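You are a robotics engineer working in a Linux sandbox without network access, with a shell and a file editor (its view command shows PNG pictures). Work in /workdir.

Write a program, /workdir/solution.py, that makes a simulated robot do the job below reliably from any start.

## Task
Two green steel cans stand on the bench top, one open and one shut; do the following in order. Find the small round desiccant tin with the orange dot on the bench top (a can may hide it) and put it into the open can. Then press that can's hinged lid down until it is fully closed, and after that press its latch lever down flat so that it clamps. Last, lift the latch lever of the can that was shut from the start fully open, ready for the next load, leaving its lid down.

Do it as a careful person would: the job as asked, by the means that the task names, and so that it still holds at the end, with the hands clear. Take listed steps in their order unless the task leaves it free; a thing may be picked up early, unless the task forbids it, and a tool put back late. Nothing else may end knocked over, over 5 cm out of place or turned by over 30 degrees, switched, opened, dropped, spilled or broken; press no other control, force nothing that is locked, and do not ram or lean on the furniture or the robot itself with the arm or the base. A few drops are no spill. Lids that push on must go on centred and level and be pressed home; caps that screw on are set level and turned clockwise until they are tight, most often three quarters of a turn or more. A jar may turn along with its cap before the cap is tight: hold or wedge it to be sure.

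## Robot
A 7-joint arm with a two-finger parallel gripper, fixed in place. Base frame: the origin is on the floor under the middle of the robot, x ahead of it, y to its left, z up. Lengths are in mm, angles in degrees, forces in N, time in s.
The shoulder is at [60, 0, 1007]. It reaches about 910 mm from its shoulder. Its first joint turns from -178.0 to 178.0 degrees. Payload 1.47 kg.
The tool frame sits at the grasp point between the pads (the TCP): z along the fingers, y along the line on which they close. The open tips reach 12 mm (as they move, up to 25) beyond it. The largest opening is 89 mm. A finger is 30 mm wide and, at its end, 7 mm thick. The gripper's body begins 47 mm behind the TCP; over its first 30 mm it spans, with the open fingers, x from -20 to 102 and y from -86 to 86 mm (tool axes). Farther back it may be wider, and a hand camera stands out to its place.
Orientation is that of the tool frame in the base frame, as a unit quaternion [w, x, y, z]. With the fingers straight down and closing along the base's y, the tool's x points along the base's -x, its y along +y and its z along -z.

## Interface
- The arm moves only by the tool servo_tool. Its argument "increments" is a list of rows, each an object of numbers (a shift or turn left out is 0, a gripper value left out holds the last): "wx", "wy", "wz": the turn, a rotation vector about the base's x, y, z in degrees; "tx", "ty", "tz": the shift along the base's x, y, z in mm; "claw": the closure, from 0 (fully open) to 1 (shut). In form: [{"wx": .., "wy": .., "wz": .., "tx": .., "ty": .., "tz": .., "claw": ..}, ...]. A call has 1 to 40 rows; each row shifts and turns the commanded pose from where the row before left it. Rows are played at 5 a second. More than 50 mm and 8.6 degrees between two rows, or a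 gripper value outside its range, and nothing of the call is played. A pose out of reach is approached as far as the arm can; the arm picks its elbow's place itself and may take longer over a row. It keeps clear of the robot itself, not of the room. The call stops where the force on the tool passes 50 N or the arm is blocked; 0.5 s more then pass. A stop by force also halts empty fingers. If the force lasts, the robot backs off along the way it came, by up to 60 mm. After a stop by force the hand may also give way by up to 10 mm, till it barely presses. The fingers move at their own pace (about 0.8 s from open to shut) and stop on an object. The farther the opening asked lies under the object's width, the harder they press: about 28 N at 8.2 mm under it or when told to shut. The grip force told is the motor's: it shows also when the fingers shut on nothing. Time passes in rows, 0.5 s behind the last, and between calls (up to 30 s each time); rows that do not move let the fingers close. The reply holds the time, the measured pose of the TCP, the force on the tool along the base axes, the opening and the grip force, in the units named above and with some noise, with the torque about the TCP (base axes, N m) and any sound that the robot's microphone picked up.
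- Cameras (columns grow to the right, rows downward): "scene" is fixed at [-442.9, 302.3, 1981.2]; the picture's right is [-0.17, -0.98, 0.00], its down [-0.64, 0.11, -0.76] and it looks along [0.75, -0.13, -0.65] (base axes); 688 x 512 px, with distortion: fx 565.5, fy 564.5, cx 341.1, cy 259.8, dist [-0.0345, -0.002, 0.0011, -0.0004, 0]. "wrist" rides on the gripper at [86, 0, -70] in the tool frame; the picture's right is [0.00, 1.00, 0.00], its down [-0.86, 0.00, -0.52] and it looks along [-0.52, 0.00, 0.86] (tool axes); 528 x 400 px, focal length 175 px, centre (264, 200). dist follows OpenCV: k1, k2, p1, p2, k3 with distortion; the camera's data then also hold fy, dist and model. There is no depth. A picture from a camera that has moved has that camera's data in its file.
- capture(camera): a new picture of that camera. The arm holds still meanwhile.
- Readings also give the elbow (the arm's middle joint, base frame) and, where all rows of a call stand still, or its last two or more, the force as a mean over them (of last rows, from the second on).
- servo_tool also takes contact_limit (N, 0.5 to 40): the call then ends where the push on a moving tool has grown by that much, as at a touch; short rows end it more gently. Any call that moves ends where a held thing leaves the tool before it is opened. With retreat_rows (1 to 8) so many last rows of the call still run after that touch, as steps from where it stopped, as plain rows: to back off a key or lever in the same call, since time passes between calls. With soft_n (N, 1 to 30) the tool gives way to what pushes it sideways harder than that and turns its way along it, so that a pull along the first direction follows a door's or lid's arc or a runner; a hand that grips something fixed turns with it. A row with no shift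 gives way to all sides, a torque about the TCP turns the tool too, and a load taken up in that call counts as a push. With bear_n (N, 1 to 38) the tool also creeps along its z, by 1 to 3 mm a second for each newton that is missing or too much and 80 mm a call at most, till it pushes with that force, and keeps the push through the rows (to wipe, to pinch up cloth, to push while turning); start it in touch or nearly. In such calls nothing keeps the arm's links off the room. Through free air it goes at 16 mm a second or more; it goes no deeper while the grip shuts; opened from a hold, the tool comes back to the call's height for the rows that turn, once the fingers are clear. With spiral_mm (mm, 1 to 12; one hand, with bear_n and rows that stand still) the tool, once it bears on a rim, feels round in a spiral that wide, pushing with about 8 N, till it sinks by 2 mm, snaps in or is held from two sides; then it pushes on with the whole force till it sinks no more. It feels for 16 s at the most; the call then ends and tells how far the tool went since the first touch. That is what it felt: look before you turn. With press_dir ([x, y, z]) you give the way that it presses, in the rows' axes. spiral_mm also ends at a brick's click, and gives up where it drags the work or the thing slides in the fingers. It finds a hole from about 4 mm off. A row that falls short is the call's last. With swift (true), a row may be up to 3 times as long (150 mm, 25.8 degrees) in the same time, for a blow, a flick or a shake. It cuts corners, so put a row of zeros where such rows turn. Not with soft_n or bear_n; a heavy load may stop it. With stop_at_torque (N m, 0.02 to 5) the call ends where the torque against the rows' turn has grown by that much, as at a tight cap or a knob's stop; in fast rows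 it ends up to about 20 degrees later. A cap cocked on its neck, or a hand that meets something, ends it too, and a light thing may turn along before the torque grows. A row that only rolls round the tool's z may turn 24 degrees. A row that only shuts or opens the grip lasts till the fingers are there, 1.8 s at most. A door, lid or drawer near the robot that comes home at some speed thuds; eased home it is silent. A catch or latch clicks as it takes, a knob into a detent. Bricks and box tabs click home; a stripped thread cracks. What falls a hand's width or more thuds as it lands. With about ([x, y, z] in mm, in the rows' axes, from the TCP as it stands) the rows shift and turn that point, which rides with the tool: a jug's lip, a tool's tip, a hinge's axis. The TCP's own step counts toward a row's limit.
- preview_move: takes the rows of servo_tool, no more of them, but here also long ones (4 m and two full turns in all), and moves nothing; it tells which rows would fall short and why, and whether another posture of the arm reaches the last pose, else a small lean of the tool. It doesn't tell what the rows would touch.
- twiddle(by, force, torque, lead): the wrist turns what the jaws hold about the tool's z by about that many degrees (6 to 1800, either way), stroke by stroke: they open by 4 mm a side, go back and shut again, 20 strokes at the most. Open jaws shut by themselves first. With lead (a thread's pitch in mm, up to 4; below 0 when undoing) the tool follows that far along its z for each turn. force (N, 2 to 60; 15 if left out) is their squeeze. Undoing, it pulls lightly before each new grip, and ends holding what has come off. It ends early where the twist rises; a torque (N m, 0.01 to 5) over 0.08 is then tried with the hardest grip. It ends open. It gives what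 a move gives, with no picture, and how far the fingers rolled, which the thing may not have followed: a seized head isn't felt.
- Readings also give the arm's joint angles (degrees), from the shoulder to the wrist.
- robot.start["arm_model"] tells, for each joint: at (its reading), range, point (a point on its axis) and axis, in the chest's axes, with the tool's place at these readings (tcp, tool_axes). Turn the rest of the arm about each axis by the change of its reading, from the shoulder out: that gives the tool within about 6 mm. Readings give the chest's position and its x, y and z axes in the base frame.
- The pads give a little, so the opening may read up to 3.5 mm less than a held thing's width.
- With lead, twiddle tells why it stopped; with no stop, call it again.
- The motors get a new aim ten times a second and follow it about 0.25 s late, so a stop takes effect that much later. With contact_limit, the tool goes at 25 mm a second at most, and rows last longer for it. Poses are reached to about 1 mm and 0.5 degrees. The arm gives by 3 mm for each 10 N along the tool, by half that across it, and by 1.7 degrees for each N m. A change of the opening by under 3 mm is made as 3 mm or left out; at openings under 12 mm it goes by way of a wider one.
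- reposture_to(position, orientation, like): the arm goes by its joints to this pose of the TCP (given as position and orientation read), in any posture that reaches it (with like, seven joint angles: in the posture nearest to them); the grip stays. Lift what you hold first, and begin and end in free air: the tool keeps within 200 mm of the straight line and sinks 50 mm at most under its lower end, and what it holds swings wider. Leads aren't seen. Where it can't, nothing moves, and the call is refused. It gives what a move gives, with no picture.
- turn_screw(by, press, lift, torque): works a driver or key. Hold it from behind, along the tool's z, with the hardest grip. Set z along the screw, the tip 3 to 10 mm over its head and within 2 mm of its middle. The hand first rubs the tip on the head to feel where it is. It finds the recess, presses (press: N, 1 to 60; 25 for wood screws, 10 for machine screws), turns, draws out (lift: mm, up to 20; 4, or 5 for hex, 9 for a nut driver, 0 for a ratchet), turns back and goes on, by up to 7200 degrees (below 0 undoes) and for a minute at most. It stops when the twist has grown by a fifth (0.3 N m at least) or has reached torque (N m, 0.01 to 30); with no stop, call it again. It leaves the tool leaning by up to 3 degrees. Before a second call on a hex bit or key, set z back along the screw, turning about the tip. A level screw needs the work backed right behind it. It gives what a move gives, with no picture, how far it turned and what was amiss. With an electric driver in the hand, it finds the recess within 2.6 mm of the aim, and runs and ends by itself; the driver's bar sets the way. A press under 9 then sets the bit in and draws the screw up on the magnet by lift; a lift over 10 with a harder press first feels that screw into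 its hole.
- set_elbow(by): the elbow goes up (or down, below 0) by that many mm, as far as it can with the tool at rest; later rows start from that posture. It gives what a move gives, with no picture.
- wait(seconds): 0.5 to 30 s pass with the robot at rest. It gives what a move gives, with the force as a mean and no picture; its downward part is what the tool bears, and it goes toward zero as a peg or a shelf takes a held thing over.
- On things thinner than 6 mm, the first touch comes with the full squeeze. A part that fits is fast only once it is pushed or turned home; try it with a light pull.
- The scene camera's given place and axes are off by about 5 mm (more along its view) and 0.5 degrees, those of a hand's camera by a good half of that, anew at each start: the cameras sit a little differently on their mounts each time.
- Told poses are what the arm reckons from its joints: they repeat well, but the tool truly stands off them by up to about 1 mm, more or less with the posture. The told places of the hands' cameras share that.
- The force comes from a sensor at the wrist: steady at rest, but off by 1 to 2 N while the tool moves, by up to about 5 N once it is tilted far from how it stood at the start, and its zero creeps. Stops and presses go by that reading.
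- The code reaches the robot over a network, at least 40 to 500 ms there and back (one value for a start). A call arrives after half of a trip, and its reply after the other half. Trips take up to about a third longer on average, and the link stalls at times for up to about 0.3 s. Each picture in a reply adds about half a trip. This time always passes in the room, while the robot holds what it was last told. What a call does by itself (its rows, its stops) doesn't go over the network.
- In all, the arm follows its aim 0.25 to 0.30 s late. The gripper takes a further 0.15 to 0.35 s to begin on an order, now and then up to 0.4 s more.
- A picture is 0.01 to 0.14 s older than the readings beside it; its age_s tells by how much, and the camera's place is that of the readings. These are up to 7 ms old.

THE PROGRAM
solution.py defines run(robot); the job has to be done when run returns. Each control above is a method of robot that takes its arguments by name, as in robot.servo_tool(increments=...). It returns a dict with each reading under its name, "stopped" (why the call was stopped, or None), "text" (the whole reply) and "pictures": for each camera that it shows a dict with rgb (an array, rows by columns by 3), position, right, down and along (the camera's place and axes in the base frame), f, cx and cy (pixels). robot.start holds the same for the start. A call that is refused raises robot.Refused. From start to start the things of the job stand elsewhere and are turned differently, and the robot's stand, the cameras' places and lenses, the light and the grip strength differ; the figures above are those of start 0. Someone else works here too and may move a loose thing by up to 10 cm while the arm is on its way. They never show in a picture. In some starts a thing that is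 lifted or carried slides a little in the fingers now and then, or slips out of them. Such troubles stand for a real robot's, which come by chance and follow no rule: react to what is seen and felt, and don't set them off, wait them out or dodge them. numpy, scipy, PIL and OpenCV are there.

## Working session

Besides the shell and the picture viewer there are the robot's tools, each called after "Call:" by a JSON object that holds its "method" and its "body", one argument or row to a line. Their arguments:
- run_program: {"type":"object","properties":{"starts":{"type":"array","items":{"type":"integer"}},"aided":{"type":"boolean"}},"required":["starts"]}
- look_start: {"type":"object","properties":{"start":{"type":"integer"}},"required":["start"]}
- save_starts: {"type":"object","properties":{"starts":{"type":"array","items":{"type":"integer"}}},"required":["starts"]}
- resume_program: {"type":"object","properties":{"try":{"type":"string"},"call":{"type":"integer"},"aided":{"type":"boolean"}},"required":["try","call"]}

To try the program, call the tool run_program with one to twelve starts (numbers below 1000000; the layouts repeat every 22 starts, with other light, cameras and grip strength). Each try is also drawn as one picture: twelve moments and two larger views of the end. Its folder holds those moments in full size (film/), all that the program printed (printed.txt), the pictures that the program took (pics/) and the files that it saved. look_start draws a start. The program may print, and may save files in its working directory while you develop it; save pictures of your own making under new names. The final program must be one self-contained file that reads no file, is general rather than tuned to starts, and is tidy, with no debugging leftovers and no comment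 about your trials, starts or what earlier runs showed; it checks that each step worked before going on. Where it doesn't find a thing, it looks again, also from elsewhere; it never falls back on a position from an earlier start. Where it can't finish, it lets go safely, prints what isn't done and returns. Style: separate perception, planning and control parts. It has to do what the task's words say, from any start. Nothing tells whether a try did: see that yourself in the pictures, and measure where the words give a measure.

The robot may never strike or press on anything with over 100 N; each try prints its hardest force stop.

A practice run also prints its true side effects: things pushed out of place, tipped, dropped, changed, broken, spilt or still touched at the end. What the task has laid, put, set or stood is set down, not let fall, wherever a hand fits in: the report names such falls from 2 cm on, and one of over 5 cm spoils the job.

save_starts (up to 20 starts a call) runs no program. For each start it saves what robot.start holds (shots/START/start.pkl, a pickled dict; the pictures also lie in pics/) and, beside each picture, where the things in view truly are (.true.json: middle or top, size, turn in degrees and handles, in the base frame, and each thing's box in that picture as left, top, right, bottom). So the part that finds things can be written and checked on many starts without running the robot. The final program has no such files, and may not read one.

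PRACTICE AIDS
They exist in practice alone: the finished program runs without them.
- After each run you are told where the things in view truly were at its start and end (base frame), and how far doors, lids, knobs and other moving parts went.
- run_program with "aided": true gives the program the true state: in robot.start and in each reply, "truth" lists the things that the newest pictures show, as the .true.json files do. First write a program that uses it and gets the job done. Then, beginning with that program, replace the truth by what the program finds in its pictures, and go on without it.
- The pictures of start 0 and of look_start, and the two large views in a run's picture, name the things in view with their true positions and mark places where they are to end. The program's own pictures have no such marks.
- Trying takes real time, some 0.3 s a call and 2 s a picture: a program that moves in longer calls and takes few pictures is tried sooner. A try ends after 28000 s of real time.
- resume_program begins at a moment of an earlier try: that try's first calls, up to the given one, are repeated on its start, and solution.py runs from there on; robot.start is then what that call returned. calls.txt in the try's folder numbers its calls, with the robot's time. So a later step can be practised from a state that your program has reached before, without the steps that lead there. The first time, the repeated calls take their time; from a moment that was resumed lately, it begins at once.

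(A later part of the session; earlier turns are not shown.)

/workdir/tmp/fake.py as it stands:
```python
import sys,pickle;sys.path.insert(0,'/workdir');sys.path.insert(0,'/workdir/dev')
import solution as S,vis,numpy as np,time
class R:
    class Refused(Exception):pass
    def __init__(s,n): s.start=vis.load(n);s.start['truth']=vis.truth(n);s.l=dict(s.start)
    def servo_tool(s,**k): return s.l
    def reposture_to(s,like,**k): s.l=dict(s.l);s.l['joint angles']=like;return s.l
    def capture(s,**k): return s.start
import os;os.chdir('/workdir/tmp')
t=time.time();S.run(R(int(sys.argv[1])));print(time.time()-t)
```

```bash
cd /workdir && cat src/30_plan.py src/35_strokes.py
```

```text
# ======================================================================================
# Planning
# ======================================================================================

class Obstacles:
    """Boxes to keep clear of. The finger pads may touch those given as `touched`."""

    def __init__(self, boxes, touched=()):
        every = list(boxes) + list(touched)
        self.axes = np.hstack([box.axes for box in every]).astype(np.float32)
        self.offsets = np.concatenate([box.centre @ box.axes for box in every]).astype(np.float32)
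        self.halves = np.concatenate([box.half for box in every]).astype(np.float32)
        self.solid = len(boxes)

    def distances(self, points):
        """Signed distance of each point to each box."""
        beyond = np.abs(points.astype(np.float32) @ self.axes - self.offsets) - self.halves
        x, y, z = beyond[..., 0::3], beyond[..., 1::3], beyond[..., 2::3]
        outside = np.sqrt(np.maximum(x, 0) ** 2 + np.maximum(y, 0) ** 2 + np.maximum(z, 0) ** 2)
        return outside + np.minimum(np.maximum(np.maximum(x, y), z), 0)


@dataclass(frozen=True)
class Waypoint:
    pose: Frame
    obstacles: Obstacles
    opening: float


@dataclass(frozen=True)
class Plan:
    """A way to do a stroke: which variant, the posture to begin in and the room it leaves."""
    stroke: object
    variant: SimpleNamespace
    posture: np.ndarray
    room: float
    score: float


class Planner:
    """Finds postures for strokes of the tool, and joint-space routes between postures."""
    ARM_PADDING = 12.0
    ROUTE_ROOM = 30.0
    JOINT_RESERVE = 6.0
    JOINT_WEIGHTS = np.array([1.0, 1.0, 0.8, 0.8, 0.5, 0.5, 0.25])

    def __init__(self, model):
        self.model = model
        self.random = np.random.default_rng(0)
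        self.stand = Obstacles([BASE.box(low, high) for low, high in model.STAND])
        index = np.arange(len(model.link))
        self.padded = model.radii + self.ARM_PADDING * (index < model.arm_spheres)
        gap = model.link[None] - model.link[:, None]
        outreach = np.linalg.norm(model.tool.local(model.spheres(np.zeros(7), model.OPEN)[0])[:, :2], axis=1)
        apart = (gap >= 3) | ((gap == 2) & (model.link[None] == 6) & (outreach[None] > 50))
        self.pairs = np.nonzero(apart & ~model.is_pad[None])

    def room(self, postures, obstacles, opening):
        """Least clearance, for each posture, from the obstacles and from the robot itself."""
        model = self.model
        centres = model.spheres(postures, opening).astype(np.float32)
        gaps = obstacles.distances(centres) - self.padded[:, None]
        gaps[:, model.is_pad, obstacles.solid:] = np.inf
        stand = (self.stand.distances(centres).min(2) - model.radii)[:, model.link > 1].min(1)
        a, b = self.pairs
        own = (np.linalg.norm(centres[:, a] - centres[:, b], axis=2) - model.radii[a] - model.radii[b]).min(1)
        return np.minimum(gaps.min((1, 2)), np.minimum(2 * (stand - 30), 3 * (own - 15)))

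    def slack(self, postures):
        """Least distance of any joint from its limit; the elbow also keeps off full stretch."""
        postures = np.atleast_2d(postures)
        limits = np.minimum(postures - self.model.low, self.model.high - postures).min(1)
        return np.minimum(limits, postures[:, 3] - 28)

    def distance(self, a, b):
        return np.linalg.norm((a - b) * self.JOINT_WEIGHTS, axis=-1)

    def follow(self, postures, strokes, floor=-np.inf):
        """Predict the arm along one stroke per posture.

        Returns the least room and joint slack on the way, and the last postures. A stroke is
        given up, with no room at all, where the arm cannot follow or its room is under `floor`.
        """
        postures = np.array(postures, float)
        room, slack = np.full(len(postures), np.inf), np.full(len(postures), np.inf)
        for k, waypoint in enumerate(strokes[0]):
            live = np.flatnonzero(room > floor)
            if not len(live):
                break
            positions = np.array([strokes[i][k].pose.origin for i in live])
            axes = np.array([strokes[i][k].pose.axes for i in live])
            moved, reached = self.model.solve(postures[live], positions, axes, 4)
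            reached &= np.abs(moved - postures[live]).max(1) < 35
            here = self.room(moved, waypoint.obstacles, waypoint.opening)
            room[live] = np.where(reached, np.minimum(room[live], here), -np.inf)
            slack[live] = np.minimum(slack[live], self.slack(moved))
            postures[live] = moved
        return room, slack, postures

    def plans(self, current, *strokes, rounds=6):
        """Rank ways to do one of the strokes, for an arm that is now in the posture `current`.

        Each round draws variants at random and then varies the best ones found so far.
        """
        found = [[] for _ in strokes]
        for _ in range(rounds):
            for stroke, best in zip(strokes, found):
                variants = [stroke.draw(self.random) for _ in range(stroke.DRAWS)]
                best += self._assess(current, stroke, variants)
                for spread in (0.08, 0.04, 0.02):
                    best.sort(key=lambda plan: -plan.score)
                    parents = [plan for plan in best[:10] for _ in range(8)]
                    variants = [stroke.vary(plan.variant, spread, self.random) for plan in parents]
                    best += self._assess(current, stroke, variants, [plan.posture for plan in parents])
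                if any(plan.room > 0.75 * stroke.AMPLE_ROOM for plan in best):
                    break
            else:
                continue
            break
        fit = [plan for best in found for plan in best if plan.room > plan.stroke.LEAST_ROOM]
        return sorted(fit, key=lambda plan: -plan.score)

    def _assess(self, current, stroke, variants, guesses=None):
        """Plans for the variants that the arm can follow, even where they leave too little room."""
        model, seeds = self.model, 3 if guesses is None else 1
        if not variants:
            return []
        which = np.repeat(np.arange(len(variants)), seeds)
        first = [stroke.first_pose(variant) for variant in variants]
        positions, axes = np.array([f.origin for f in first])[which], np.array([f.axes for f in first])[which]
        if guesses is None:
            guesses = self.random.normal([0, 0, 0, 80, 0, 80, 0], [50, 30, 60, 20, 70, 35, 90], (len(which), 7))
            guesses[:, 0] += np.degrees(np.arctan2(positions[:, 1], positions[:, 0])) - guesses[:, 2]
            guesses[::seeds] = current
        else:
            guesses = self.random.normal(guesses, 4)
        postures, reached = model.solve(np.clip(guesses, model.low, model.high), positions, axes, 8 * seeds)
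        keep = np.flatnonzero(reached & (self.slack(postures) > self.JOINT_RESERVE))
        if not len(keep):
            return []
        ways = {i: stroke.waypoints(variants[i]) for i in set(which[keep])}
        room, slack, _ = self.follow(postures[keep], [ways[i] for i in which[keep]], -25)
        found = []
        for i, free, spare in zip(keep, room, slack):
            if free > -25 and spare > self.JOINT_RESERVE:
                variant = variants[which[i]]
                score = (60 * min(free / stroke.AMPLE_ROOM, 1) + min(spare, 20) - stroke.penalty(variant)
                         - 0.08 * self.distance(postures[i], current))
                found.append(Plan(stroke, variant, postures[i], float(free), float(score)))
        return found

    def route(self, start, goal, obstacles, opening, allowed=None):
        """Postures that lead from start to goal on straight joint moves, or None.

        The route keeps ROUTE_ROOM, less near an end that has less. `allowed` may rule out postures.
        """
        ends = np.array([start, goal])
        end_room = self.room(ends, obstacles, opening) - 2

        def free(postures):
            away = self.distance(postures[:, None], ends)
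            needed = np.minimum((end_room + 0.5 * away).min(1), self.ROUTE_ROOM)
            fine = self.room(postures, obstacles, opening) >= needed
            return fine if allowed is None else fine & (allowed(postures) | (away.min(1) < 1))

        def reach(a, b):
            """How far one can go from a towards b, as a fraction."""
            shares = np.linspace(0, 1, int(self.distance(a, b) / 2) + 2)
            blocked = np.flatnonzero(~free(a + shares[1:, None] * (b - a)))
            return shares[blocked[0]] if len(blocked) else 1.0

        if reach(start, goal) == 1:
            return [goal]
        routes = []
        for _ in range(3):
            nodes = self._connect(start, goal, reach)
            if nodes is None:
                break
            routes.append(self._shorten(nodes, reach))
        if not routes:
            return None
        return min(routes, key=lambda r: self.distance(np.array(r[1:]), np.array(r[:-1])).sum() + 10 * len(r))[1:]

    def _connect(self, start, goal, reach):
        """Grow a tree from each end until the two meet."""
        trees = [([start], [-1]), ([goal], [-1])]

        def grow(tree, target, limit):
            nodes, parents = tree
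            near = int(np.argmin(self.distance(np.array(nodes), target)))
            span = self.distance(nodes[near], target)
            aim = nodes[near] + (target - nodes[near]) * min(1, limit / max(span, 1e-6))
            share = reach(nodes[near], aim)
            if share == 1 or share * min(span, limit) > 4:
                nodes.append(nodes[near] + (aim - nodes[near]) * (1 if share == 1 else 0.8 * share))
                parents.append(near)
                return share
            return 0

        def branch(tree):
            nodes, parents = tree
            chain, i = [], len(nodes) - 1
            while i >= 0:
                chain.append(nodes[i])
                i = parents[i]
            return chain

        low, high = self.model.low + self.JOINT_RESERVE, self.model.high - self.JOINT_RESERVE
        for i in range(900):
            middle = start + self.random.random() * (goal - start)
            spread = self.random.uniform(5, 20 + i / 12) / np.sqrt(self.JOINT_WEIGHTS)
            mine, other = trees[i % 2], trees[1 - i % 2]
            if grow(mine, np.clip(self.random.normal(middle, spread), low, high), 35):
                if grow(other, mine[0][-1], np.inf) == 1:
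                    return branch(trees[0])[::-1] + branch(trees[1])[1:]
        return None

    def _shorten(self, nodes, reach):
        """Drop needless corners and draw the others in."""
        nodes = list(nodes)
        for _ in range(4):
            i = 1
            while i < len(nodes) - 1:
                if reach(nodes[i - 1], nodes[i + 1]) == 1:
                    del nodes[i]
                    continue
                drawn = 0.7 * nodes[i] + 0.15 * (nodes[i - 1] + nodes[i + 1])
                if reach(nodes[i - 1], drawn) == 1 and reach(drawn, nodes[i + 1]) == 1:
                    nodes[i] = drawn
                i += 1
        return nodes

    def legs(self, start, goal):
        """Split a joint move into legs on which the tool stays near a straight line."""
        track, _ = self.model.tool_poses(np.linspace(start, goal, 9))
        bulge = np.linalg.norm(track - np.linspace(track[0], track[-1], 9), axis=1).max()
        sag = min(track[0, 2], track[-1, 2]) - track[:, 2].min()
        if bulge < 90 and sag < 25 and np.abs(goal - start)[:6].max() < 100:
            return [goal]
        middle = (start + goal) / 2
        return self.legs(start, middle) + self.legs(middle, goal)


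def tips_at(point, axes, opening):
    """Tool pose that brings the middle of the finger tips to a point."""
    return Frame(point - axes[:, 2] * ArmModel.tip_reach(opening), axes)


def leaning(heading, lean, roll=0.0):
    """Fingers down and leaned, so that the hand stands off towards `heading`; then rolled."""
    return turn(UP, heading) @ turn([0, 1, 0], lean) @ np.diag([-1.0, 1.0, -1.0]) @ turn(UP, roll)


def tip_extent(axes, direction, half_span=ArmModel.PAD_THICKNESS):
    """How far the corners of the finger tips stand out from their middle in a direction."""
    x, y, _ = np.abs(direction @ axes)
    return x * ArmModel.PAD_HALF_WIDTH + y * half_span


class Stroke:
    """A move of the tool, in named phases, that can be made in many variants.

    RANGES gives each parameter of a variant either as a (low, high) span or as a list of choices.
    """
    RANGES = {}
    DRAWS, LEAST_ROOM, AMPLE_ROOM = 200, 3.0, 15.0

    def draw(self, random):
        return SimpleNamespace(**{name: random.uniform(*span) if isinstance(span, tuple) else random.choice(span)
                                  for name, span in self.RANGES.items()})

    def vary(self, variant, spread, random):
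        values = dict(vars(variant))
        for name, span in self.RANGES.items():
            if isinstance(span, tuple):
                values[name] = float(np.clip(random.normal(values[name], spread * np.ptp(span)), *span))
        return SimpleNamespace(**values)

    def penalty(self, variant):
        return 0.0

    def phases(self, variant):
        """Yield the name and the waypoints of each phase, in order."""
        raise NotImplementedError

    def first_pose(self, variant):
        return next(self.phases(variant))[1][0].pose

    def waypoints(self, variant):
        return [waypoint for _, phase in self.phases(variant) for waypoint in phase]

    def poses(self, variant):
        return {name: [waypoint.pose for waypoint in phase] for name, phase in self.phases(variant)}


class PickTin(Stroke):
    """Come down on the tin and take it by its sides."""
    RANGES = dict(heading=(-180, 180), lean=(-38, 38))
    AMPLE_ROOM, OPENING, HOVER, TIP_HEIGHT = 18.0, 72.0, 70.0, 2.0

    def __init__(self, scene):
        self.tin = scene.tin
        top, *fixtures = scene.bench.boxes()
        self.obstacles = Obstacles(fixtures + scene.load_can.boxes() + scene.spare_can.boxes(), [top])

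    def penalty(self, variant):
        return 0.7 * abs(variant.lean)

    def phases(self, variant):
        axes = leaning(variant.heading, variant.lean)
        downhill = -axes[:, 0] * np.sign(axes[2, 0]) * min(abs(variant.lean) / 3, 8)
        tips = np.r_[self.tin[:2] - downhill[:2], BENCH_TOP + self.TIP_HEIGHT + tip_extent(axes, UP)]
        grasp = tips_at(tips, axes, 2 * TIN_RADIUS)

        def above(height, opening):
            return Waypoint(grasp.shifted(-axes[:, 2] * height), self.obstacles, opening)

        yield "hover", [above(self.HOVER, self.OPENING)]
        yield "descend", [above(height, self.OPENING) for height in (45, 20, 0)]
        yield "lift", [above(height, 2 * TIN_RADIUS) for height in (25, 50)]


class PlaceTin(Stroke):
    """Lower the tin to the can's floor. The hand only fits in when it is turned aslant."""
    RANGES = dict(along=(-80, 100), end=[0, 180], side=[1, -1], slant=(27, 34), pitch=(-25, 25))
    LEAST_ROOM, AMPLE_ROOM, HOVER, RELEASE = 2.0, 9.5, 235.0, 58.0

    def __init__(self, scene, tin_axis):
        """`tin_axis` is the held tin's axis in the tool frame."""
        self.can, self.tin_axis = scene.load_can, tin_axis
        self.obstacles = Obstacles(scene.boxes())
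        cover = ArmModel.HAND + ArmModel.finger_spheres(self.RELEASE)
        self.centres, self.radii = np.array([centre for centre, _ in cover]), np.array([r for _, r in cover])

    def axes(self, variant):
        heading = self.can.yaw + variant.end + variant.side * variant.slant
        return turn(self.can.frame.axes[:, 1], variant.pitch) @ leaning(heading, 0)

    def penalty(self, variant):
        tilt = np.degrees(np.arccos(min(abs(self.axes(variant)[2] @ self.tin_axis), 1)))
        return 0.5 * tilt + 0.1 * abs(variant.pitch)

    def phases(self, variant):
        axes = self.axes(variant)
        across = self.centres @ (self.can.frame.axes[:, 1] @ axes)
        middle = ((across + self.radii).max() + (across - self.radii).min()) / 2
        floor = self.can.frame.point([variant.along, -middle, 0])

        def at(height):
            tips = floor + axes[:, 2] * height / axes[2, 2]
            return Waypoint(tips_at(tips, axes, 2 * TIN_RADIUS), self.obstacles, self.RELEASE)

        yield "hover", [at(self.HOVER)]
        yield "descend", [at(height) for height in (195, 160, 125, 90, 60, 35)]
        yield "seat", [at(14)]


class LowerLid(Stroke):
    """Take the lid's side edge loosely between the fingers, and ease it down to just over the rim."""
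    RANGES = dict(side=[1, -1], camera=[1, -1], radius=(200, 276), first=(-35, 50), last=(-35, 50), tilt=(3, 30))
    DRAWS, AMPLE_ROOM = 300, 13.0
    WIDE, NARROW, DEPTH = 62.0, 36.0, 15.0

    def __init__(self, scene):
        self.can = can = scene.load_can
        self.angles = list(np.linspace(can.lid, 12.0, 10))
        fixed = scene.bench.boxes() + scene.spare_can.boxes()
        moved = [replace(can, lid=angle) for angle in self.angles + [5.0]]
        self.obstacles = [Obstacles(fixed + c.lever_boxes(), c.lid_boxes() + c.body_boxes()) for c in moved]

    def penalty(self, variant):
        return (276 - variant.radius) / 6 + (abs(variant.first) + abs(variant.last) + variant.tilt) / 20

    def cradle(self, variant, angle, opening, back=0.0):
        """Tool pose with the lid's skirt lying on the lower pad, or `back` mm short of that."""
        slant = np.radians(np.interp(angle, [self.angles[-1], self.angles[0]], [variant.last, variant.first]))
        tilt = np.radians(variant.tilt)
        inward = np.array([-np.sin(slant), -variant.side * np.cos(slant), 0])
        fingers = inward * np.cos(tilt) - UP * np.sin(tilt)
        closing = inward * np.sin(tilt) + UP * np.cos(tilt)
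        axes = np.column_stack([variant.camera * np.cross(closing, fingers), variant.camera * closing, fingers])
        skirt = np.array([variant.radius, variant.side * Can.LID_HALF_WIDTH, Can.LID_SKIRT])
        tips = skirt + fingers * self.DEPTH / np.cos(tilt) + closing * self.NARROW / 2 - inward * back
        lid = replace(self.can, lid=angle).lid_frame
        return tips_at(lid.point(tips), lid.axes @ axes, opening)

    def phases(self, variant):
        start = self.angles[0] - np.degrees(5.0 / variant.radius)
        yield "hover", [Waypoint(self.cradle(variant, start, self.WIDE, 60), self.obstacles[0], self.WIDE)]
        yield "insert", [Waypoint(self.cradle(variant, start, self.WIDE, back), self.obstacles[0], self.WIDE)
                         for back in (30, 0)]
        arc = [self.cradle(variant, angle, self.NARROW) for angle in self.angles[1:]]
        tips = arc[-1].point([0, 0, ArmModel.tip_reach(self.NARROW)])
        lowest = tips[2] - tip_extent(arc[-1].axes, UP, self.NARROW / 2 + ArmModel.PAD_THICKNESS)
        spare = lowest - (BENCH_TOP + Can.HEIGHT + 1.5)
        arc.append(self.cradle(variant, self.angles[-1] - np.degrees(spare / variant.radius), self.NARROW))
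        yield "lower", [Waypoint(pose, near, self.NARROW) for pose, near in zip(arc, self.obstacles[1:])]
        outward = self.can.frame.axes[:, 1] * variant.side
        yield "withdraw", [Waypoint(arc[-1].shifted(outward * 34), self.obstacles[-1], self.NARROW)]
        yield "leave", [Waypoint(arc[-1].shifted(outward * 55 + UP * 15), self.obstacles[-1], self.NARROW)]


class PressLid(Stroke):
    """Press on the lid near its free end with the shut fingers."""
    RANGES = dict(heading=(-180, 180), lean=(-35, 35))
    DRAWS, AMPLE_ROOM = 80, 20.0

    def __init__(self, scene):
        self.can = can = scene.load_can
        top, handle = can.lid_boxes()
        others = scene.bench.boxes() + scene.spare_can.boxes() + can.lever_boxes() + [handle]
        self.obstacles = Obstacles(others, can.body_boxes() + [top])

    def penalty(self, variant):
        return 0.5 * abs(variant.lean)

    def phases(self, variant):
        axes = leaning(variant.heading, variant.lean)
        spot = self.can.lid_frame.point([258, 0, Can.LID_TOP + tip_extent(axes, UP)])
        for name, height in (("hover", 55), ("near", 30), ("touch", 0)):
            yield name, [Waypoint(tips_at(spot + UP * height, axes, 0), self.obstacles, 0)]


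class PressLever(Stroke):
    """Push the lever round with the shut finger tips until it lies flat."""
    RANGES = dict(swing=(-100, 100), lean=(5, 70), roll=(-180, 180), rock=(0, 40), radius=(36, 54), across=(0, 0))
    DRAWS, LEAST_ROOM, AMPLE_ROOM, OPENING = 300, 2.0, 12.0, 0.0

    def __init__(self, scene):
        self.can = can = scene.load_can
        self.angles = np.linspace(Can.LEVER_OPEN, 0, 8)
        fixed = scene.bench.boxes() + scene.spare_can.boxes() + can.body_boxes() + can.lid_boxes()
        self.obstacles = {angle: Obstacles(fixed, replace(can, lever=angle).lever_boxes()) for angle in self.angles}

    def penalty(self, variant):
        return abs(variant.swing) / 8 + abs(variant.lean - 30) / 5 + variant.rock / 5 + (54 - variant.radius) / 3

    def finger(self, axes):
        """The middle of what pushes, from the middle of the tips, and half its span along the tool's y."""
        return np.zeros(3), ArmModel.PAD_THICKNESS

    def pushing(self, variant, angle, clear=0.0):
        """Tool pose that holds the lever at an angle, or stands `clear` mm off its face."""
        upright = leaning(self.can.yaw + variant.swing, variant.lean, variant.roll)
        axes = turn(self.can.frame.axes[:, 1], -variant.rock * angle / Can.LEVER_OPEN) @ upright
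        offset, half_span = self.finger(upright)
        lever = replace(self.can, lever=angle).lever_frame
        stand_off = Can.LEVER_FACE + tip_extent(axes, lever.axes[:, 0], half_span) + clear
        spot = lever.point([stand_off, variant.across * np.sign(variant.swing), -variant.radius])
        return tips_at(spot - axes @ offset, axes, self.OPENING)

    def phases(self, variant):
        def at(angle, clear=0.0):
            return Waypoint(self.pushing(variant, angle, clear), self.obstacles[angle], self.OPENING)

        yield "hover", [at(self.angles[0], 35)]
        yield "push", [at(angle) for angle in self.angles[:-1]]
        yield "home", [at(0.0)]
        off = at(0.0, 5)
        yield "leave", [off, replace(off, pose=off.pose.shifted(UP * 15 - off.pose.axes[:, 2] * 25))]


class PressLeverFromSide(PressLever):
    """For a lever that faces away: reach round the can's corner with one finger of the open hand."""
    RANGES = dict(swing=(75, 108), lean=(25, 60), roll=(55, 125), rock=(0, 40), radius=(32, 50), across=(0, 16),
                  side=[1, -1], flip=[0, 180])
    OPENING = ArmModel.OPEN

    def penalty(self, variant):
        return 25 + variant.rock / 5 + (50 - variant.radius) / 3

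    def finger(self, axes):
        lower = -np.sign(axes[2, 1])
        return np.array([0, lower * (self.OPENING + ArmModel.PAD_THICKNESS) / 2, 0]), ArmModel.PAD_THICKNESS / 2

    def pushing(self, variant, angle, clear=0.0):
        turned = dict(vars(variant), swing=variant.side * variant.swing, roll=variant.roll + variant.flip)
        return super().pushing(SimpleNamespace(**turned), angle, clear)


class LiftLever(Stroke):
    """Take a lever's lip by its two edges and swing it about its pivot, from `can.lever` to `end`."""
    RANGES = dict(lean=(36, 90), roll=[0, 180])
    DRAWS, LEAST_ROOM, AMPLE_ROOM = 120, 2.0, 15.0
    OPENING, WALL_GAP = 80.0, 5.0

    def __init__(self, scene, can, end):
        self.can, self.angles = can, np.linspace(can.lever, end, 9)
        other = scene.spare_can if can is scene.load_can else scene.load_can
        fixed = scene.bench.boxes() + other.boxes() + can.lid_boxes()
        self.obstacles = [Obstacles(fixed, can.body_boxes() + replace(can, lever=angle).lever_boxes())
                          for angle in self.angles]

    def penalty(self, variant):
        return abs(variant.lean - 60) / 3

    def phases(self, variant):
        can, width = self.can, 2 * Can.LEVER_HALF_WIDTH
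        axes = leaning(can.yaw, variant.lean - can.lever, variant.roll)
        outward = can.frame.axes[:, 0]
        tips = can.lip_frame.point([0, 0, -Can.LIP_LENGTH / 2]) + axes[:, 2] * 12
        room = can.frame.local(tips)[0] - tip_extent(axes, outward) - Can.HALF_LENGTH
        grasp = tips_at(tips + outward * max(self.WALL_GAP - room, 0), axes, width)

        def back(pose, distance, obstacles):
            return Waypoint(pose.shifted(-pose.axes[:, 2] * distance), obstacles, self.OPENING)

        yield "hover", [back(grasp, 50, self.obstacles[0])]
        yield "approach", [back(grasp, distance, self.obstacles[0]) for distance in (25, 0)]
        held = Frame(can.lever_frame.local(grasp.origin), can.lever_frame.axes.T @ axes)
        swung = [replace(can, lever=angle).lever_frame.child(held.origin, held.axes) for angle in self.angles[1:]]
        yield "swing", [Waypoint(pose, near, width) for pose, near in zip(swung, self.obstacles[1:])]
        yield "leave", [back(swung[-1], distance, self.obstacles[-1]) for distance in (0, 35)]
```

```bash
cd /workdir && cat src/40_ctrl.py dev/lib.py dev/dbg.py dev/e7.py dev/fake.py
```

```text
# ======================================================================================
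# Control
# ======================================================================================

class Arm:
    """Drives the robot and keeps its latest readings and the pose it was told to take."""

    def __init__(self, robot, planner):
        self.robot, self.planner, self.model = robot, planner, planner.model
        self.reading = robot.start
        self.aim = self.pose

    @property
    def pose(self):
        w, x, y, z = self.reading["orientation"]
        return Frame(np.array(self.reading["position"], float), Rotation.from_quat([x, y, z, w]).as_matrix())

    @property
    def posture(self):
        return np.array(self.reading["joint angles"], float)

    @property
    def force(self):
        return np.array(self.reading["ft_force"], float)

    @property
    def opening(self):
        return float(self.reading["opening"])

    def _take(self, reply, aim):
        self.reading = reply
        self.aim = self.pose if reply["stopped"] else aim
        return not reply["stopped"]

    def move(self, poses, speed=150.0, **options):
        """Go through tool poses on straight lines, at `speed` mm/s. False if the move was stopped."""
        rows, aims, at = [], [], self.aim
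        for pose in poses:
            shift, spin = pose.origin - at.origin, turn_between(at.axes, pose.axes)
            count = int(max(np.linalg.norm(shift) / (speed / 5), np.linalg.norm(spin) / 7)) + 1
            row = dict(zip(("tx", "ty", "tz", "wx", "wy", "wz"), (np.r_[shift, spin] / count).tolist()))
            for k in range(1, count + 1):
                rows.append(row)
                aims.append(Frame(at.origin + shift * k / count, turn(spin, k / count) @ at.axes))
            at = pose
        for i in range(0, len(rows), 40):
            if not self._take(self.robot.servo_tool(increments=rows[i:i + 40], **options), aims[i:i + 40][-1]):
                return False
        return True

    def grip(self, opening):
        claw = float(np.clip(1 - opening / self.model.OPEN, 0, 1))
        self._take(self.robot.servo_tool(increments=[{"claw": claw}]), self.aim)

    def rest(self, seconds=0.5):
        self._take(self.robot.wait(seconds=seconds), self.aim)

    def go_by_joints(self, posture):
        """One straight joint move. False if it was refused, stopped or ended in another posture."""
        pose = self.model.tool_frame(posture)
        x, y, z, w = Rotation.from_matrix(pose.axes).as_quat().tolist()
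        try:
            reply = self.robot.reposture_to(position=pose.origin.tolist(), orientation=[w, x, y, z],
                                            like=posture.tolist())
        except self.robot.Refused:
            return False
        return self._take(reply, pose) and np.abs(self.posture - posture).max() < 15

    def travel(self, goal, obstacles, allowed=None):
        """Bring the arm to a posture through free air. False if there is no way."""
        for _ in range(4):
            route = self.planner.route(self.posture, goal, obstacles, self.opening, allowed)
            if route is None:
                return False
            corners = [self.posture] + route
            legs = [leg for a, b in zip(corners, route) for leg in self.planner.legs(a, b)]
            if all(self.go_by_joints(leg) for leg in legs):
                return True
        return False

    def picture(self, camera):
        return self.robot.capture(camera=camera)["pictures"][camera]


import sys,time,glob,pickle;sys.path.insert(0,'/workdir/dev')
import vis
exec(''.join(open(f).read() for f in sorted(glob.glob('/workdir/src/*.py'))+['/workdir/dev/dbg.py']))
SAVED=sorted(int(p.split('/')[-1]) for p in glob.glob('/workdir/shots/*'))
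def start_views(s):
    st=vis.load(s);m=ArmModel(st)
    return st,m,[View(n,st['pictures'][n],m,np.array(st['joint angles']),st['opening']) for n in('scene','wrist')]
def full_truth(s):
    T=true_things(vis.truth(s))
    if s>21:
        T0=true_things(vis.truth(s%22));T={**T0,**T}
    return T
def show(v,cans=(),k=1,paint=False,col=(0,0,255)):
    im=np.clip(v.rgb*220,0,255).astype(np.uint8)[:,:,::-1].copy();im=(255*(im/255.)**.75).astype(np.uint8)
    if paint: im=cv2.cvtColor(((v.paint+1)*127).astype(np.uint8),cv2.COLOR_GRAY2BGR)
    im=cv2.resize(im,None,fx=k,fy=k,interpolation=cv2.INTER_CUBIC)
    for c in cans:
        for b in c.outline_boxes():
            C=np.array([b.centre+b.axes@(b.half*[i,j,l]) for i in(-1,1) for j in(-1,1) for l in(-1,1)])
            for i in range(8):
                for d in(1,2,4):
                    if not i&d:
                        for u in (v.project(np.linspace(C[i],C[i|d],30))+.5)*k:
                            if 0<=u[0]<im.shape[1] and 0<=u[1]<im.shape[0]: im[int(u[1]),int(u[0])]=col
    return im
def sheet(ims,cols,out='/workdir/tmp/a.png'):
    h=max(i.shape[0] for i in ims);w=max(i.shape[1] for i in ims)
    ims=[np.pad(i,((0,h-i.shape[0]),(0,w-i.shape[1]),(0,0))) for i in ims]
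    while len(ims)%cols: ims.append(ims[0]*0)
    cv2.imwrite(out,np.vstack([np.hstack(ims[i:i+cols]) for i in range(0,len(ims),cols)]))
# ---- development helpers
import time as _time
np.set_printoptions(precision=1,suppress=True,linewidth=170)
class Spy:
    def __init__(s,robot,verbose=True): s.r=robot;s.start=robot.start;s.Refused=robot.Refused;s.truth=robot.start.get('truth');s.v=verbose;s.n=0;s.known={};s.keep(s.truth)
    def keep(s,T):
        if not T: return
        s.truth=T
    def __getattr__(s,name):
        f=getattr(s.r,name)
        def call(**k):
            try: r=f(**k)
            except s.r.Refused as e:
                print('REFUSED',name,e);raise
            s.n+=1;s.keep(r.get('truth'))
            if 'position' in r and s.v:
                extra=''
                if name=='reposture_to': extra=' dq %.0f'%np.abs(np.array(r['joint angles'])-k['like']).max()
                snd=[l for l in r['text'].split('\n') if l.split(':')[0] not in ('time','position','orientation','ft_force','torque','opening','grasp_force','joint angles','elbow','chest position','chest axes',"joints allow a turn about the tool's z of")]
                print(f"#{s.n} {name[:5]} t{r['time']:.0f}",np.array(r['position']),'F',np.array(r['ft_force']),'op',r['opening'],r['grasp_force'],'q',np.array(r['joint angles']).round().astype(int).tolist(),extra,snd or '',
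                      [t['now'] for t in (s.truth or []) if t['name'].startswith('can l')])
            return r
        return call
def true_things(T):
    out={}
    for t in T:
        if 'desiccant' in t['name']: out['tin']=np.array(t['centre'])
    lids=[t for t in T if t['name']=='can lid'];levers=[t for t in T if t['name']=='can latch']
    for t in T:
        if t['name'].startswith('waiting') and 'centre' in t:
            yaw=t['yaw']+90;u=turn(UP,yaw)[:,0];c=np.array(t['centre'])-4.5*u
            lid=[l for l in lids if np.linalg.norm(np.array(l['pivot'][:2])-(c-150.5*u)[:2])<20]
            can=Can(c[0],c[1],yaw,lid[0]['now'] if lid else 103.)
            lev=[l for l in levers if np.linalg.norm(np.array(l['pivot'])-can.lever_frame.origin)<20]
            out['open']=replace(can,lever=lev[0]['now'] if lev else 70.)
    for l in levers:
        if 'open' in out and np.linalg.norm(np.array(l['pivot'])-out['open'].lever_frame.origin)<20: continue
        if l['pivot'][2]>1100: continue
        u=np.cross(UP,unit(l['axis']));c=np.array(l['pivot'])-155*u
        out['shut']=Can(c[0],c[1],np.degrees(np.arctan2(u[1],u[0])),0,l['now'])
    return out
def true_bench(shut): return Bench(shut.frame.child([320,0,0],turn(UP,180)))
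def run(robot):
    robot=Spy(robot);model=ArmModel(robot.start);pl=Planner(model);arm=Arm(robot,pl)
    T=true_things(robot.truth);sc=Scene(true_bench(T['shut']),T['open'],T['shut'],T['tin']);print(T)
    def begin(stroke,name):
        P=pl.plans(arm.posture,stroke);print('==',name,len(P),P[0])
        print(arm.travel(P[0].posture,Obstacles(sc.boxes())))
        return lambda ph:stroke.poses(P[0].variant,ph)
    st=PickTin(sc);ph=begin(st,'pick');arm.grip(st.OPENING);arm.picture('wrist')
    arm.move(ph('hover')+ph('descend'),80);arm.grip(40);arm.picture('wrist');arm.move(ph('lift'),80)
    st=PlaceTin(sc);ph=begin(st,'place');arm.move(ph('hover'));arm.picture('wrist')
    arm.move(ph('descend'),80);arm.picture('wrist');arm.move([arm.aim.shifted(-UP*25)],20,contact_limit=4)
    arm.grip(58);arm.picture('wrist');arm.move(ph('descend')[::-1]+ph('hover'));arm.picture('wrist')
    st=LowerLid(sc);arm.grip(st.WIDE);ph=begin(st,'lower');arm.picture('wrist')
    arm.move(ph('hover')+ph('insert'),80);arm.grip(st.NARROW);arm.picture('wrist')
    for p in ph('lower'): arm.move([p],100)
    arm.rest();arm.picture('wrist');arm.picture('scene')
    arm.move(ph('withdraw'),25);arm.move(ph('leave'));arm.picture('wrist');arm.grip(0)
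    sc.load_can=replace(sc.load_can,lid=0.)
    st=PressLid(sc);ph=begin(st,'press');arm.move(ph('hover')+ph('near'));print(ph('touch')[0].origin)
    arm.move([ph('touch')[0].shifted(-UP*15)],25,contact_limit=12);arm.rest();arm.move(ph('leave'))
    st=PressLever(sc);ph=begin(st,'lever');v=pl.plans(arm.posture,st)[0].variant;arm.move(ph('hover'));arm.picture('wrist')
    for a in range(70,-11,-4):
        print(a,end=' ');arm.move([st.pushing(v,a) if a>=0 else st.pushing(v,0,a)],40)
        if np.linalg.norm(arm.force)>15: break
    arm.picture('wrist');arm.move([st.pushing(v,0,35)]);arm.picture('wrist')
    sc.load_can=replace(sc.load_can,lever=0.)
    st=LiftLever(sc,sc.spare_can,72);arm.grip(st.OPENING);ph=begin(st,'lift');arm.picture('wrist')
    arm.move(ph('hover')+ph('approach'),60);arm.grip(0);arm.picture('wrist')
    for p in ph('swing'): arm.move([p],40)
    arm.picture('wrist');arm.grip(st.OPENING);arm.move(ph('leave'),60);arm.rest(10);arm.picture('wrist');arm.picture('scene')
import sys,pickle,os,time;sys.path.insert(0,'/workdir');sys.path.insert(0,'/workdir/dev')
import vis,numpy as np
import solution as S
from scipy.spatial.transform import Rotation as Ro
class R:
    class Refused(Exception):pass
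    def __init__(s,n):
        s.start=vis.load(n);s.start['truth']=vis.truth(n);s.m=S.ArmModel(s.start);s.q=np.array(s.start['joint angles']);s.op=88.9
    def rep(s):
        f=s.m.tool_frame(s.q);x,y,z,w=Ro.from_matrix(f.axes).as_quat();r=dict(s.start)
        r.update({'position':f.origin.tolist(),'orientation':[w,x,y,z],'joint angles':s.q.tolist(),'opening':s.op});return r
    def servo_tool(s,increments,**k):
        for r in increments:
            f=s.m.tool_frame(s.q);g=lambda *a:np.array([r.get(x,0) for x in a])
            s.q=s.m.solve(s.q[None],(f.origin+g('tx','ty','tz'))[None],(S.turn(g('wx','wy','wz'),1)@f.axes)[None],5)[0][0]
            if 'claw' in r: s.op=89*(1-r['claw'])
        return s.rep()
    def reposture_to(s,like,**k): s.q=np.array(like);return s.rep()
    def wait(s,**k): return s.rep()
    def capture(s,**k): return {'pictures':s.start['pictures']}
if __name__=='__main__':
    os.chdir('/workdir/tmp');t=time.time();S.run(R(int(sys.argv[1])));print(time.time()-t)
```

```bash
cd /workdir && cat dev/vis.py dev/e6.py tmp/feas.py tmp/m5.py tmp/m8.py tmp/mont.py; cat shots/13/pics/*scene.true.json | head -c 5000; ls runs runs/012_start13 runs/012_start13/pics | head -80
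```

```text
import pickle,json,numpy as np,cv2
def load(s): return pickle.load(open(f'/workdir/shots/{s}/start.pkl','rb'))
def truth(s):
    T={}
    for c in('scene','wrist'):
        for t in json.load(open(f'/workdir/shots/{s}/pics/000_{c}.true.json'))['things']:
            T[(t['name'],tuple(t.get('centre',t.get('top'))))]=t
    return list(T.values())
def loadpic(path):
    c=json.load(open(path+'.json'))
    c={k:(np.array(v) if isinstance(v,list) else v) for k,v in c.items()}
    c['rgb']=cv2.imread(path+'.png')[:,:,::-1].copy()
    return c
def proj(c,P):
    d=np.asarray(P,float)-c['position']
    z=d@c['along'];x=d@c['right']/z;y=d@c['down']/z
    if 'dist' in c:
        k1,k2,p1,p2,k3=c['dist'];r2=x*x+y*y;k=1+k1*r2+k2*r2**2+k3*r2**3
        x,y=x*k+2*p1*x*y+p2*(r2+2*x*x),y*k+p1*(r2+2*y*y)+2*p2*x*y
    return np.stack([x*c['f']+c['cx'],y*c.get('fy',c['f'])+c['cy']],-1),z
def ray(c,uv):
    K=np.array([[c['f'],0,c['cx']],[0,c.get('fy',c['f']),c['cy']],[0,0,1.]])
    x,y=cv2.undistortPoints(np.array(uv,float).reshape(1,1,2),K,np.array(c.get('dist',np.zeros(5)),float)).ravel()
    d=c['right']*x+c['down']*y+c['along'];return d/np.linalg.norm(d)
def tri(obs):
    A=np.zeros((3,3));b=np.zeros(3)
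    for o,d in obs:
        M=np.eye(3)-np.outer(d,d);A+=M;b+=M@o
    p=np.linalg.solve(A,b)
    return p,[round(float(np.linalg.norm(np.cross(p-o,d))),1) for o,d in obs]
def benchframe(s):
    L=[t for t in truth(s) if t['name']=='can latch' and t['now']<5 and (abs(t['axis'][0]+.71)<.02 or t['axis'][1]==1)][0]
    o=np.array(L['pivot']);o[2]=0
    a=np.array([1,1,0])/2**.5 if L['axis'][0]<-.5 else np.array([1.,0,0])
    return o,np.column_stack([a,[-a[1],a[0],0],[0,0,1]])
def look(can,cam,target,up):
    # tool pose that puts the wrist camera at cam looking at target (can frame); up = picture's up
    a=unit(np.subtract(target,cam));r=unit(np.cross(a,up));d=np.cross(a,r)
    C=can.frame.axes@np.column_stack([r,d,a]);Ct=np.column_stack([[0,1,0],unit([-.855,0,-.5186]),unit([-.5186,0,.855])])
    R=C@Ct.T
    return Frame(can.frame.point(cam)-R@[86,0,-70],R)
def run(robot):
    robot=Spy(robot);model=ArmModel(robot.start);pl=Planner(model);arm=Arm(robot,pl)
    T=true_things(robot.truth);can,shut=T['open'],T['shut'];bench=true_bench(shut);print(T)
    ob=Obstacles(bench.boxes()+shut.boxes()+can.boxes())
    views=[(shut,(175,-110,150),(165,0,140)),(shut,(172,110,150),(165,0,140)),(shut,(260,0,150),(150,0,150)),(shut,(230,-80,120),(150,0,140)),(shut,(60,-190,215),(60,0,192)),(shut,(60,190,215),(60,0,192)),(shut,(120,0,400),(60,0,180)),
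      (can,(170,-120,170),(150,0,150)),(can,(170,120,170),(150,0,150)),(can,(260,0,150),(150,0,150)),(can,(-225,170,490),(-220,0,490)),(can,(-225,-170,490),(-220,0,490)),(can,(-50,0,470),(-220,0,470)),(can,(0,0,330),(0,0,0)),(can,(-150,200,250),(-160,0,250)),(can,(-150,-200,250),(-160,0,250))]
    for c,cam,tg in views:
        a=unit(np.subtract(tg,cam));V=[]
        for k in range(0,360,30):
            up=turn(a,k)@unit(np.cross(a,[.3,.5,.8]))
            for pitch in (0,20,35):
                a2=turn(unit(np.cross(a,up)),-pitch)@a
                V.append((k,[Waypoint(look(c,np.array(cam,float),np.array(cam)+a2,up),ob,89)],pitch/3))
        P=pl.plans(arm.posture,V,6,20,10);print(cam,len(P))
        if P and arm.travel(P[0].posture,ob): arm.picture('wrist')
import sys,time;sys.path.insert(0,'dev')
import vis
exec(''.join(open(f).read() for f in ['src/00_head.py','src/10_models.py','src/30_plan.py','src/35_strokes.py','dev/dbg.py']))
which=sys.argv[1].split(',')
for s in (map(int,sys.argv[2:]) if sys.argv[2:] else range(22)):
    st=vis.load(s);T=true_things(vis.truth(s))
    sc=Scene(true_bench(T['shut']),T['open'],T['shut'],T['tin']);pl=Planner(ArmModel(st));q=np.array(st['joint angles']);pl.random=np.random.default_rng()
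    c1=replace(sc,load_can=replace(sc.load_can,lid=0.));c2=replace(sc,load_can=replace(sc.load_can,lid=0.,lever=0.))
    S=dict(pick=lambda:[PickTin(sc)],place=lambda:[PlaceTin(sc,UP)],lower=lambda:[LowerLid(sc)],press=lambda:[PressLid(c1)],lever=lambda:[PressLever(c1),PressLeverFromSide(c1)],lift=lambda:[LiftLever(c2,c2.spare_can,72)])
    for k in which:
        t=time.time();P=pl.plans(q,*S[k]());print(s,k,len(P),'%.1fs'%(time.time()-t),*[(type(p.stroke).__name__[-4:],' '.join('%s=%.0f'%(a[:4],b) for a,b in vars(p.variant).items()),round(p.room,1),round(p.score)) for p in P[:1]],P[0].posture.round() if P else '')
exec(open('/workdir/dev/lib.py').read())
for s in SAVED[int(sys.argv[1])::2]:
    st,m,V=start_views(s);T=full_truth(s);t=time.time();S=CanSearch(V);R=S.pairs();_,a,b=R[0]
    def err(c,t,half=False):
        if c is None: return None
        d=c.place-t.place;d[2]=(d[2]+90)%180-90 if half else wrap(d[2]);return d.round(0)
    print(s,'%.1fs'%(time.time()-t),a.lid,err(a,T['open']),err(b,T['shut'],True),[(round(r[0]),r[1].lid) for r in R])
exec(open('/workdir/dev/lib.py').read())
for s in SAVED[int(sys.argv[1])::2]:
    st,m,V=start_views(s);T=full_truth(s);S=CanSearch(V);_,a,b=S.pairs()[0]
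    if abs(wrap(b.yaw-T['shut'].yaw))>90: b=replace(b,yaw=b.yaw+180)
    if abs(wrap(a.yaw-T['open'].yaw))>90: a=replace(a,yaw=a.yaw+180)
    t=time.time();K=Tracker([a,b]);sup=K.refine(V,true_bench(b).boxes()[2:])
    def err(c,t):
        d=c.place-t.place;d[2]=wrap(d[2]);return d.round(1)
    print(s,'%.1fs'%(time.time()-t),err(K.can(0),T['open']),err(K.can(1),T['shut']),'%.1f %.1f'%(K.doubt(0),K.doubt(1)),sup,K.state[6:])
import sys,cv2,numpy as np
# mont.py out cols scale gamma files...
out,cols,k,g=sys.argv[1],int(sys.argv[2]),float(sys.argv[3]),float(sys.argv[4])
ims=[]
for f in sys.argv[5:]:
    box=None
    if ':' in f: f,b=f.split(':');box=list(map(int,b.split(',')))
    im=cv2.imread(f)
    if box: im=im[box[1]:box[1]+box[3],box[0]:box[0]+box[2]]
    im=(255*(im/255.)**g).astype(np.uint8)
    im=cv2.resize(im,None,fx=k,fy=k,interpolation=cv2.INTER_CUBIC if k>1 else cv2.INTER_AREA)
    cv2.putText(im,f.split('/')[-1][:-4],(5,15),0,0.5,(0,255,255),1)
    ims.append(im)
h=max(i.shape[0] for i in ims);w=max(i.shape[1] for i in ims)
ims=[np.pad(i,((0,h-i.shape[0]),(0,w-i.shape[1]),(0,0))) for i in ims]
while len(ims)%cols: ims.append(np.zeros_like(ims[0]))
cv2.imwrite(out,np.vstack([np.hstack(ims[i:i+cols]) for i in range(0,len(ims),cols)]))
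{"time_s": 0.0, "things": [{"name": "orange-dot desiccant tin", "centre": [727.0, -16.0, 887.0], "size": [52.0, 52.0, 14.0], "yaw": -131.0, "tilt": 0, "foot_top_z": [880.0, 894.0], "box": [406, 438, 425, 459]}, {"name": "waiting unmarked steel can", "top": [522.0, 209.0, 883.0], "size": [150.0, 290.0], "yaw": -153.0}, {"name": "can lid", "centre": [437.0, 380.0, 1209.0], "handles": [[428.0, 397.0, 1208.0]], "moves": "turns", "axis": [-0.89, -0.45, 0.0], "pivot": [454.0, 344.0, 1061.0], "now": 103.0, "shut_open": [0.0, 103.0], "box": [365, 186, 434, 278]}, {"name": "can latch", "centre": [422.0, 408.0, 1401.0], "handles": [[420.0, 413.0, 1435.0]], "moves": "turns", "axis": [-0.89, -0.45, 0.0], "pivot": [422.0, 408.0, 1358.0], "now": 70.0, "shut_open": [0.0, 70.0], "box": [391, 159, 417, 189]}, {"name": "can latch", "centre": [255.0, 467.0, 1022.0], "handles": [[248.0, 460.0, 989.0]], "moves": "turns", "axis": [-0.71, 0.71, 0.0], "pivot": [258.0, 470.0, 1064.0], "now": -0.0, "shut_open": [0.0, 70.0], "box": [349, 220, 359, 249]}, {"name": "waiting unmarked steel can", "centre": [524.0, 205.0, 971.0], "size": [156.0, 305.0, 183.0], "yaw": -153.0, "tilt": 0, "foot_top_z": [880.0, 1063.0], "box": [359, 275, 421, 396]}]}runs:
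002_start1
004_start3
006_start2
007_start13
008_start7
009_start12
009_start7
010_start6
011_start13
012_start13

runs/012_start13:
calls.txt
film
film.png
pics
printed.txt
solution.py

runs/012_start13/pics:
000_scene.json
000_scene.png
000_wrist.json
000_wrist.png
005_wrist.json
005_wrist.png
008_wrist.json
008_wrist.png
014_wrist.json
014_wrist.png
017_wrist.json
017_wrist.png
020_wrist.json
020_wrist.png
023_wrist.json
023_wrist.png
028_wrist.json
028_wrist.png
031_wrist.json
031_wrist.png
046_wrist.json
046_wrist.png
047_scene.json
047_scene.png
050_wrist.json
050_wrist.png
064_wrist.json
064_wrist.png
089_wrist.json
089_wrist.png
092_wrist.json
092_wrist.png
099_wrist.json
099_wrist.png
103_wrist.json
103_wrist.png
113_wrist.json
113_wrist.png
119_wrist.json
119_wrist.png
120_scene.json
120_scene.png
```

View /workdir/start0/pics/000_scene.png

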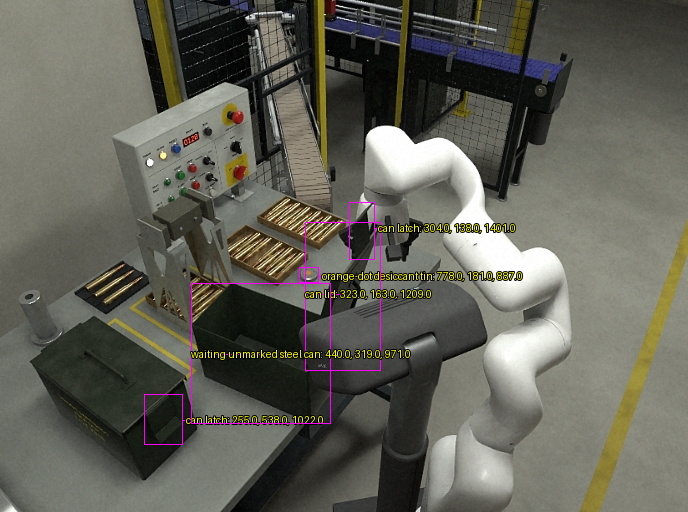

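View /workdir/start0/pics/000_wrist.png

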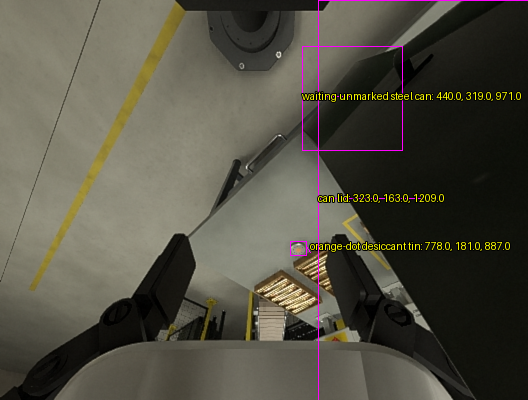

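```bash
cd /workdir && cat runs/012_start13/calls.txt | head -12; cat runs/012_start13/pics/005_wrist.json; head -c 1500 runs/010_start6/printed.txt; ls runs/010_start6/pics | tr '\n' ' '
```

```text
1 2.2 s reposture_to
2 3.8 s reposture_to
3 5.2 s servo_tool
4 5.3 s capture
5 7.6 s servo_tool
6 9.3 s servo_tool
7 9.5 s capture
8 11.1 s servo_tool
9 12.9 s reposture_to
10 14.3 s reposture_to
11 15.3 s servo_tool
12 15.4 s capture
{"position": [666.4, 45.0, 1054.8], "right": [0.7062, 0.708, -0.0011], "down": [0.6059, -0.6035, 0.5184], "along": [0.3664, -0.3668, -0.8551], "f": 175.2, "cx": 264.0, "cy": 200.0, "age_s": 0.014}{'tin': array([682., 153., 887.]), 'open': Can(x=np.float64(470.23702910152394), y=np.float64(59.87403733293451), yaw=136.0, lid=103.0, lever=70.0), 'shut': Can(x=np.float64(367.60155108391484), y=np.float64(509.60155108391484), yaw=np.float64(-135.0), lid=0, lever=-0.0)}
(175, -110, 150) 36
#1 repos t2 [ 270.7  359.4 1200.4] F [ 0.1 -0.4 -0.2] op 88.8 0.0 q [102, -8, -17, 95, -43, 104, -77]  dq 2  [103.0, 70.0, -0.0, -0.0]
#2 repos t4 [ 219.   384.9 1087.8] F [ 0.3 -1.  -0.3] op 88.8 0.0 q [89, 15, 9, 100, -55, 120, -26]  dq 2  [103.0, 70.0, -0.0, -0.0]
(172, 110, 150) 2
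#4 repos t6 [ 194.3  414.9 1101.1] F [ 0.2 -0.4 -0.6] op 88.8 0.1 q [87, 4, 11, 101, -46, 103, -16]  dq 9  [103.0, 70.0, -0.0, -0.0]
#5 repos t8 [ 334.3  267.7 1119. ] F [ 0.   0.5 -0.4] op 88.8 0.1 q [90, -25, -49, 111, 9, 87, 14]  dq 4  [103.0, 70.0, -0.0, -0.0]
#6 repos t9 [ 246.4  362.6 1089. ] F [0.4 0.3 0.1] op 88.8 0.1 q [96, -33, -57, 138, 53, 65, 49]  dq 3  [103.0, 70.0, -0.0, -0.0]
(260, 0, 150) 36
#8 repos t11 [ 255.6  335.  1080.5] F [-0.1  0.2  0.1] op 88.8 0.1 q [88, -41, -38, 139, 16, 55, 10]  dq 3  [103.0, 70.0, -0.0, -0.0]
#9 repos t13 [ 336.3  269.5 1123. ] F [ 0.6 -0.1 -0.4] op 88.8 0.1 q [91, -48, -27, 135, -42, 67, -8]  dq 4  [103.0, 70.0, -0.0, -0.0]
#10 repos t16 [ 245.5  384.6 1100.7] F [ 0.  -0.4 -0.2] op 88.8 0.1 q [80, -43, -8, 158, -115, 32, -59]  dq 3  [103.0, 70.0, -0.0, -0.0]
(230, -80, 120) 9
#12 repos t18 [ 221.8  421.1 1150.1] F [ 0.1 -0.5  0.1] op 88.8 0.0 q [75, -39, 1, 15000_scene.json 000_scene.png 000_wrist.json 000_wrist.png 003_wrist.json 003_wrist.png 008_wrist.json 008_wrist.png 013_wrist.json 013_wrist.png 019_wrist.json 019_wrist.png 023_wrist.json 023_wrist.png 028_wrist.json 028_wrist.png 032_wrist.json 032_wrist.png 036_wrist.json 036_wrist.png 040_wrist.json 040_wrist.png 045_wrist.json 045_wrist.png 052_wrist.json 052_wrist.png 057_wrist.json 057_wrist.png 061_wrist.json 061_wrist.png 066_wrist.json 066_wrist.png 
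```

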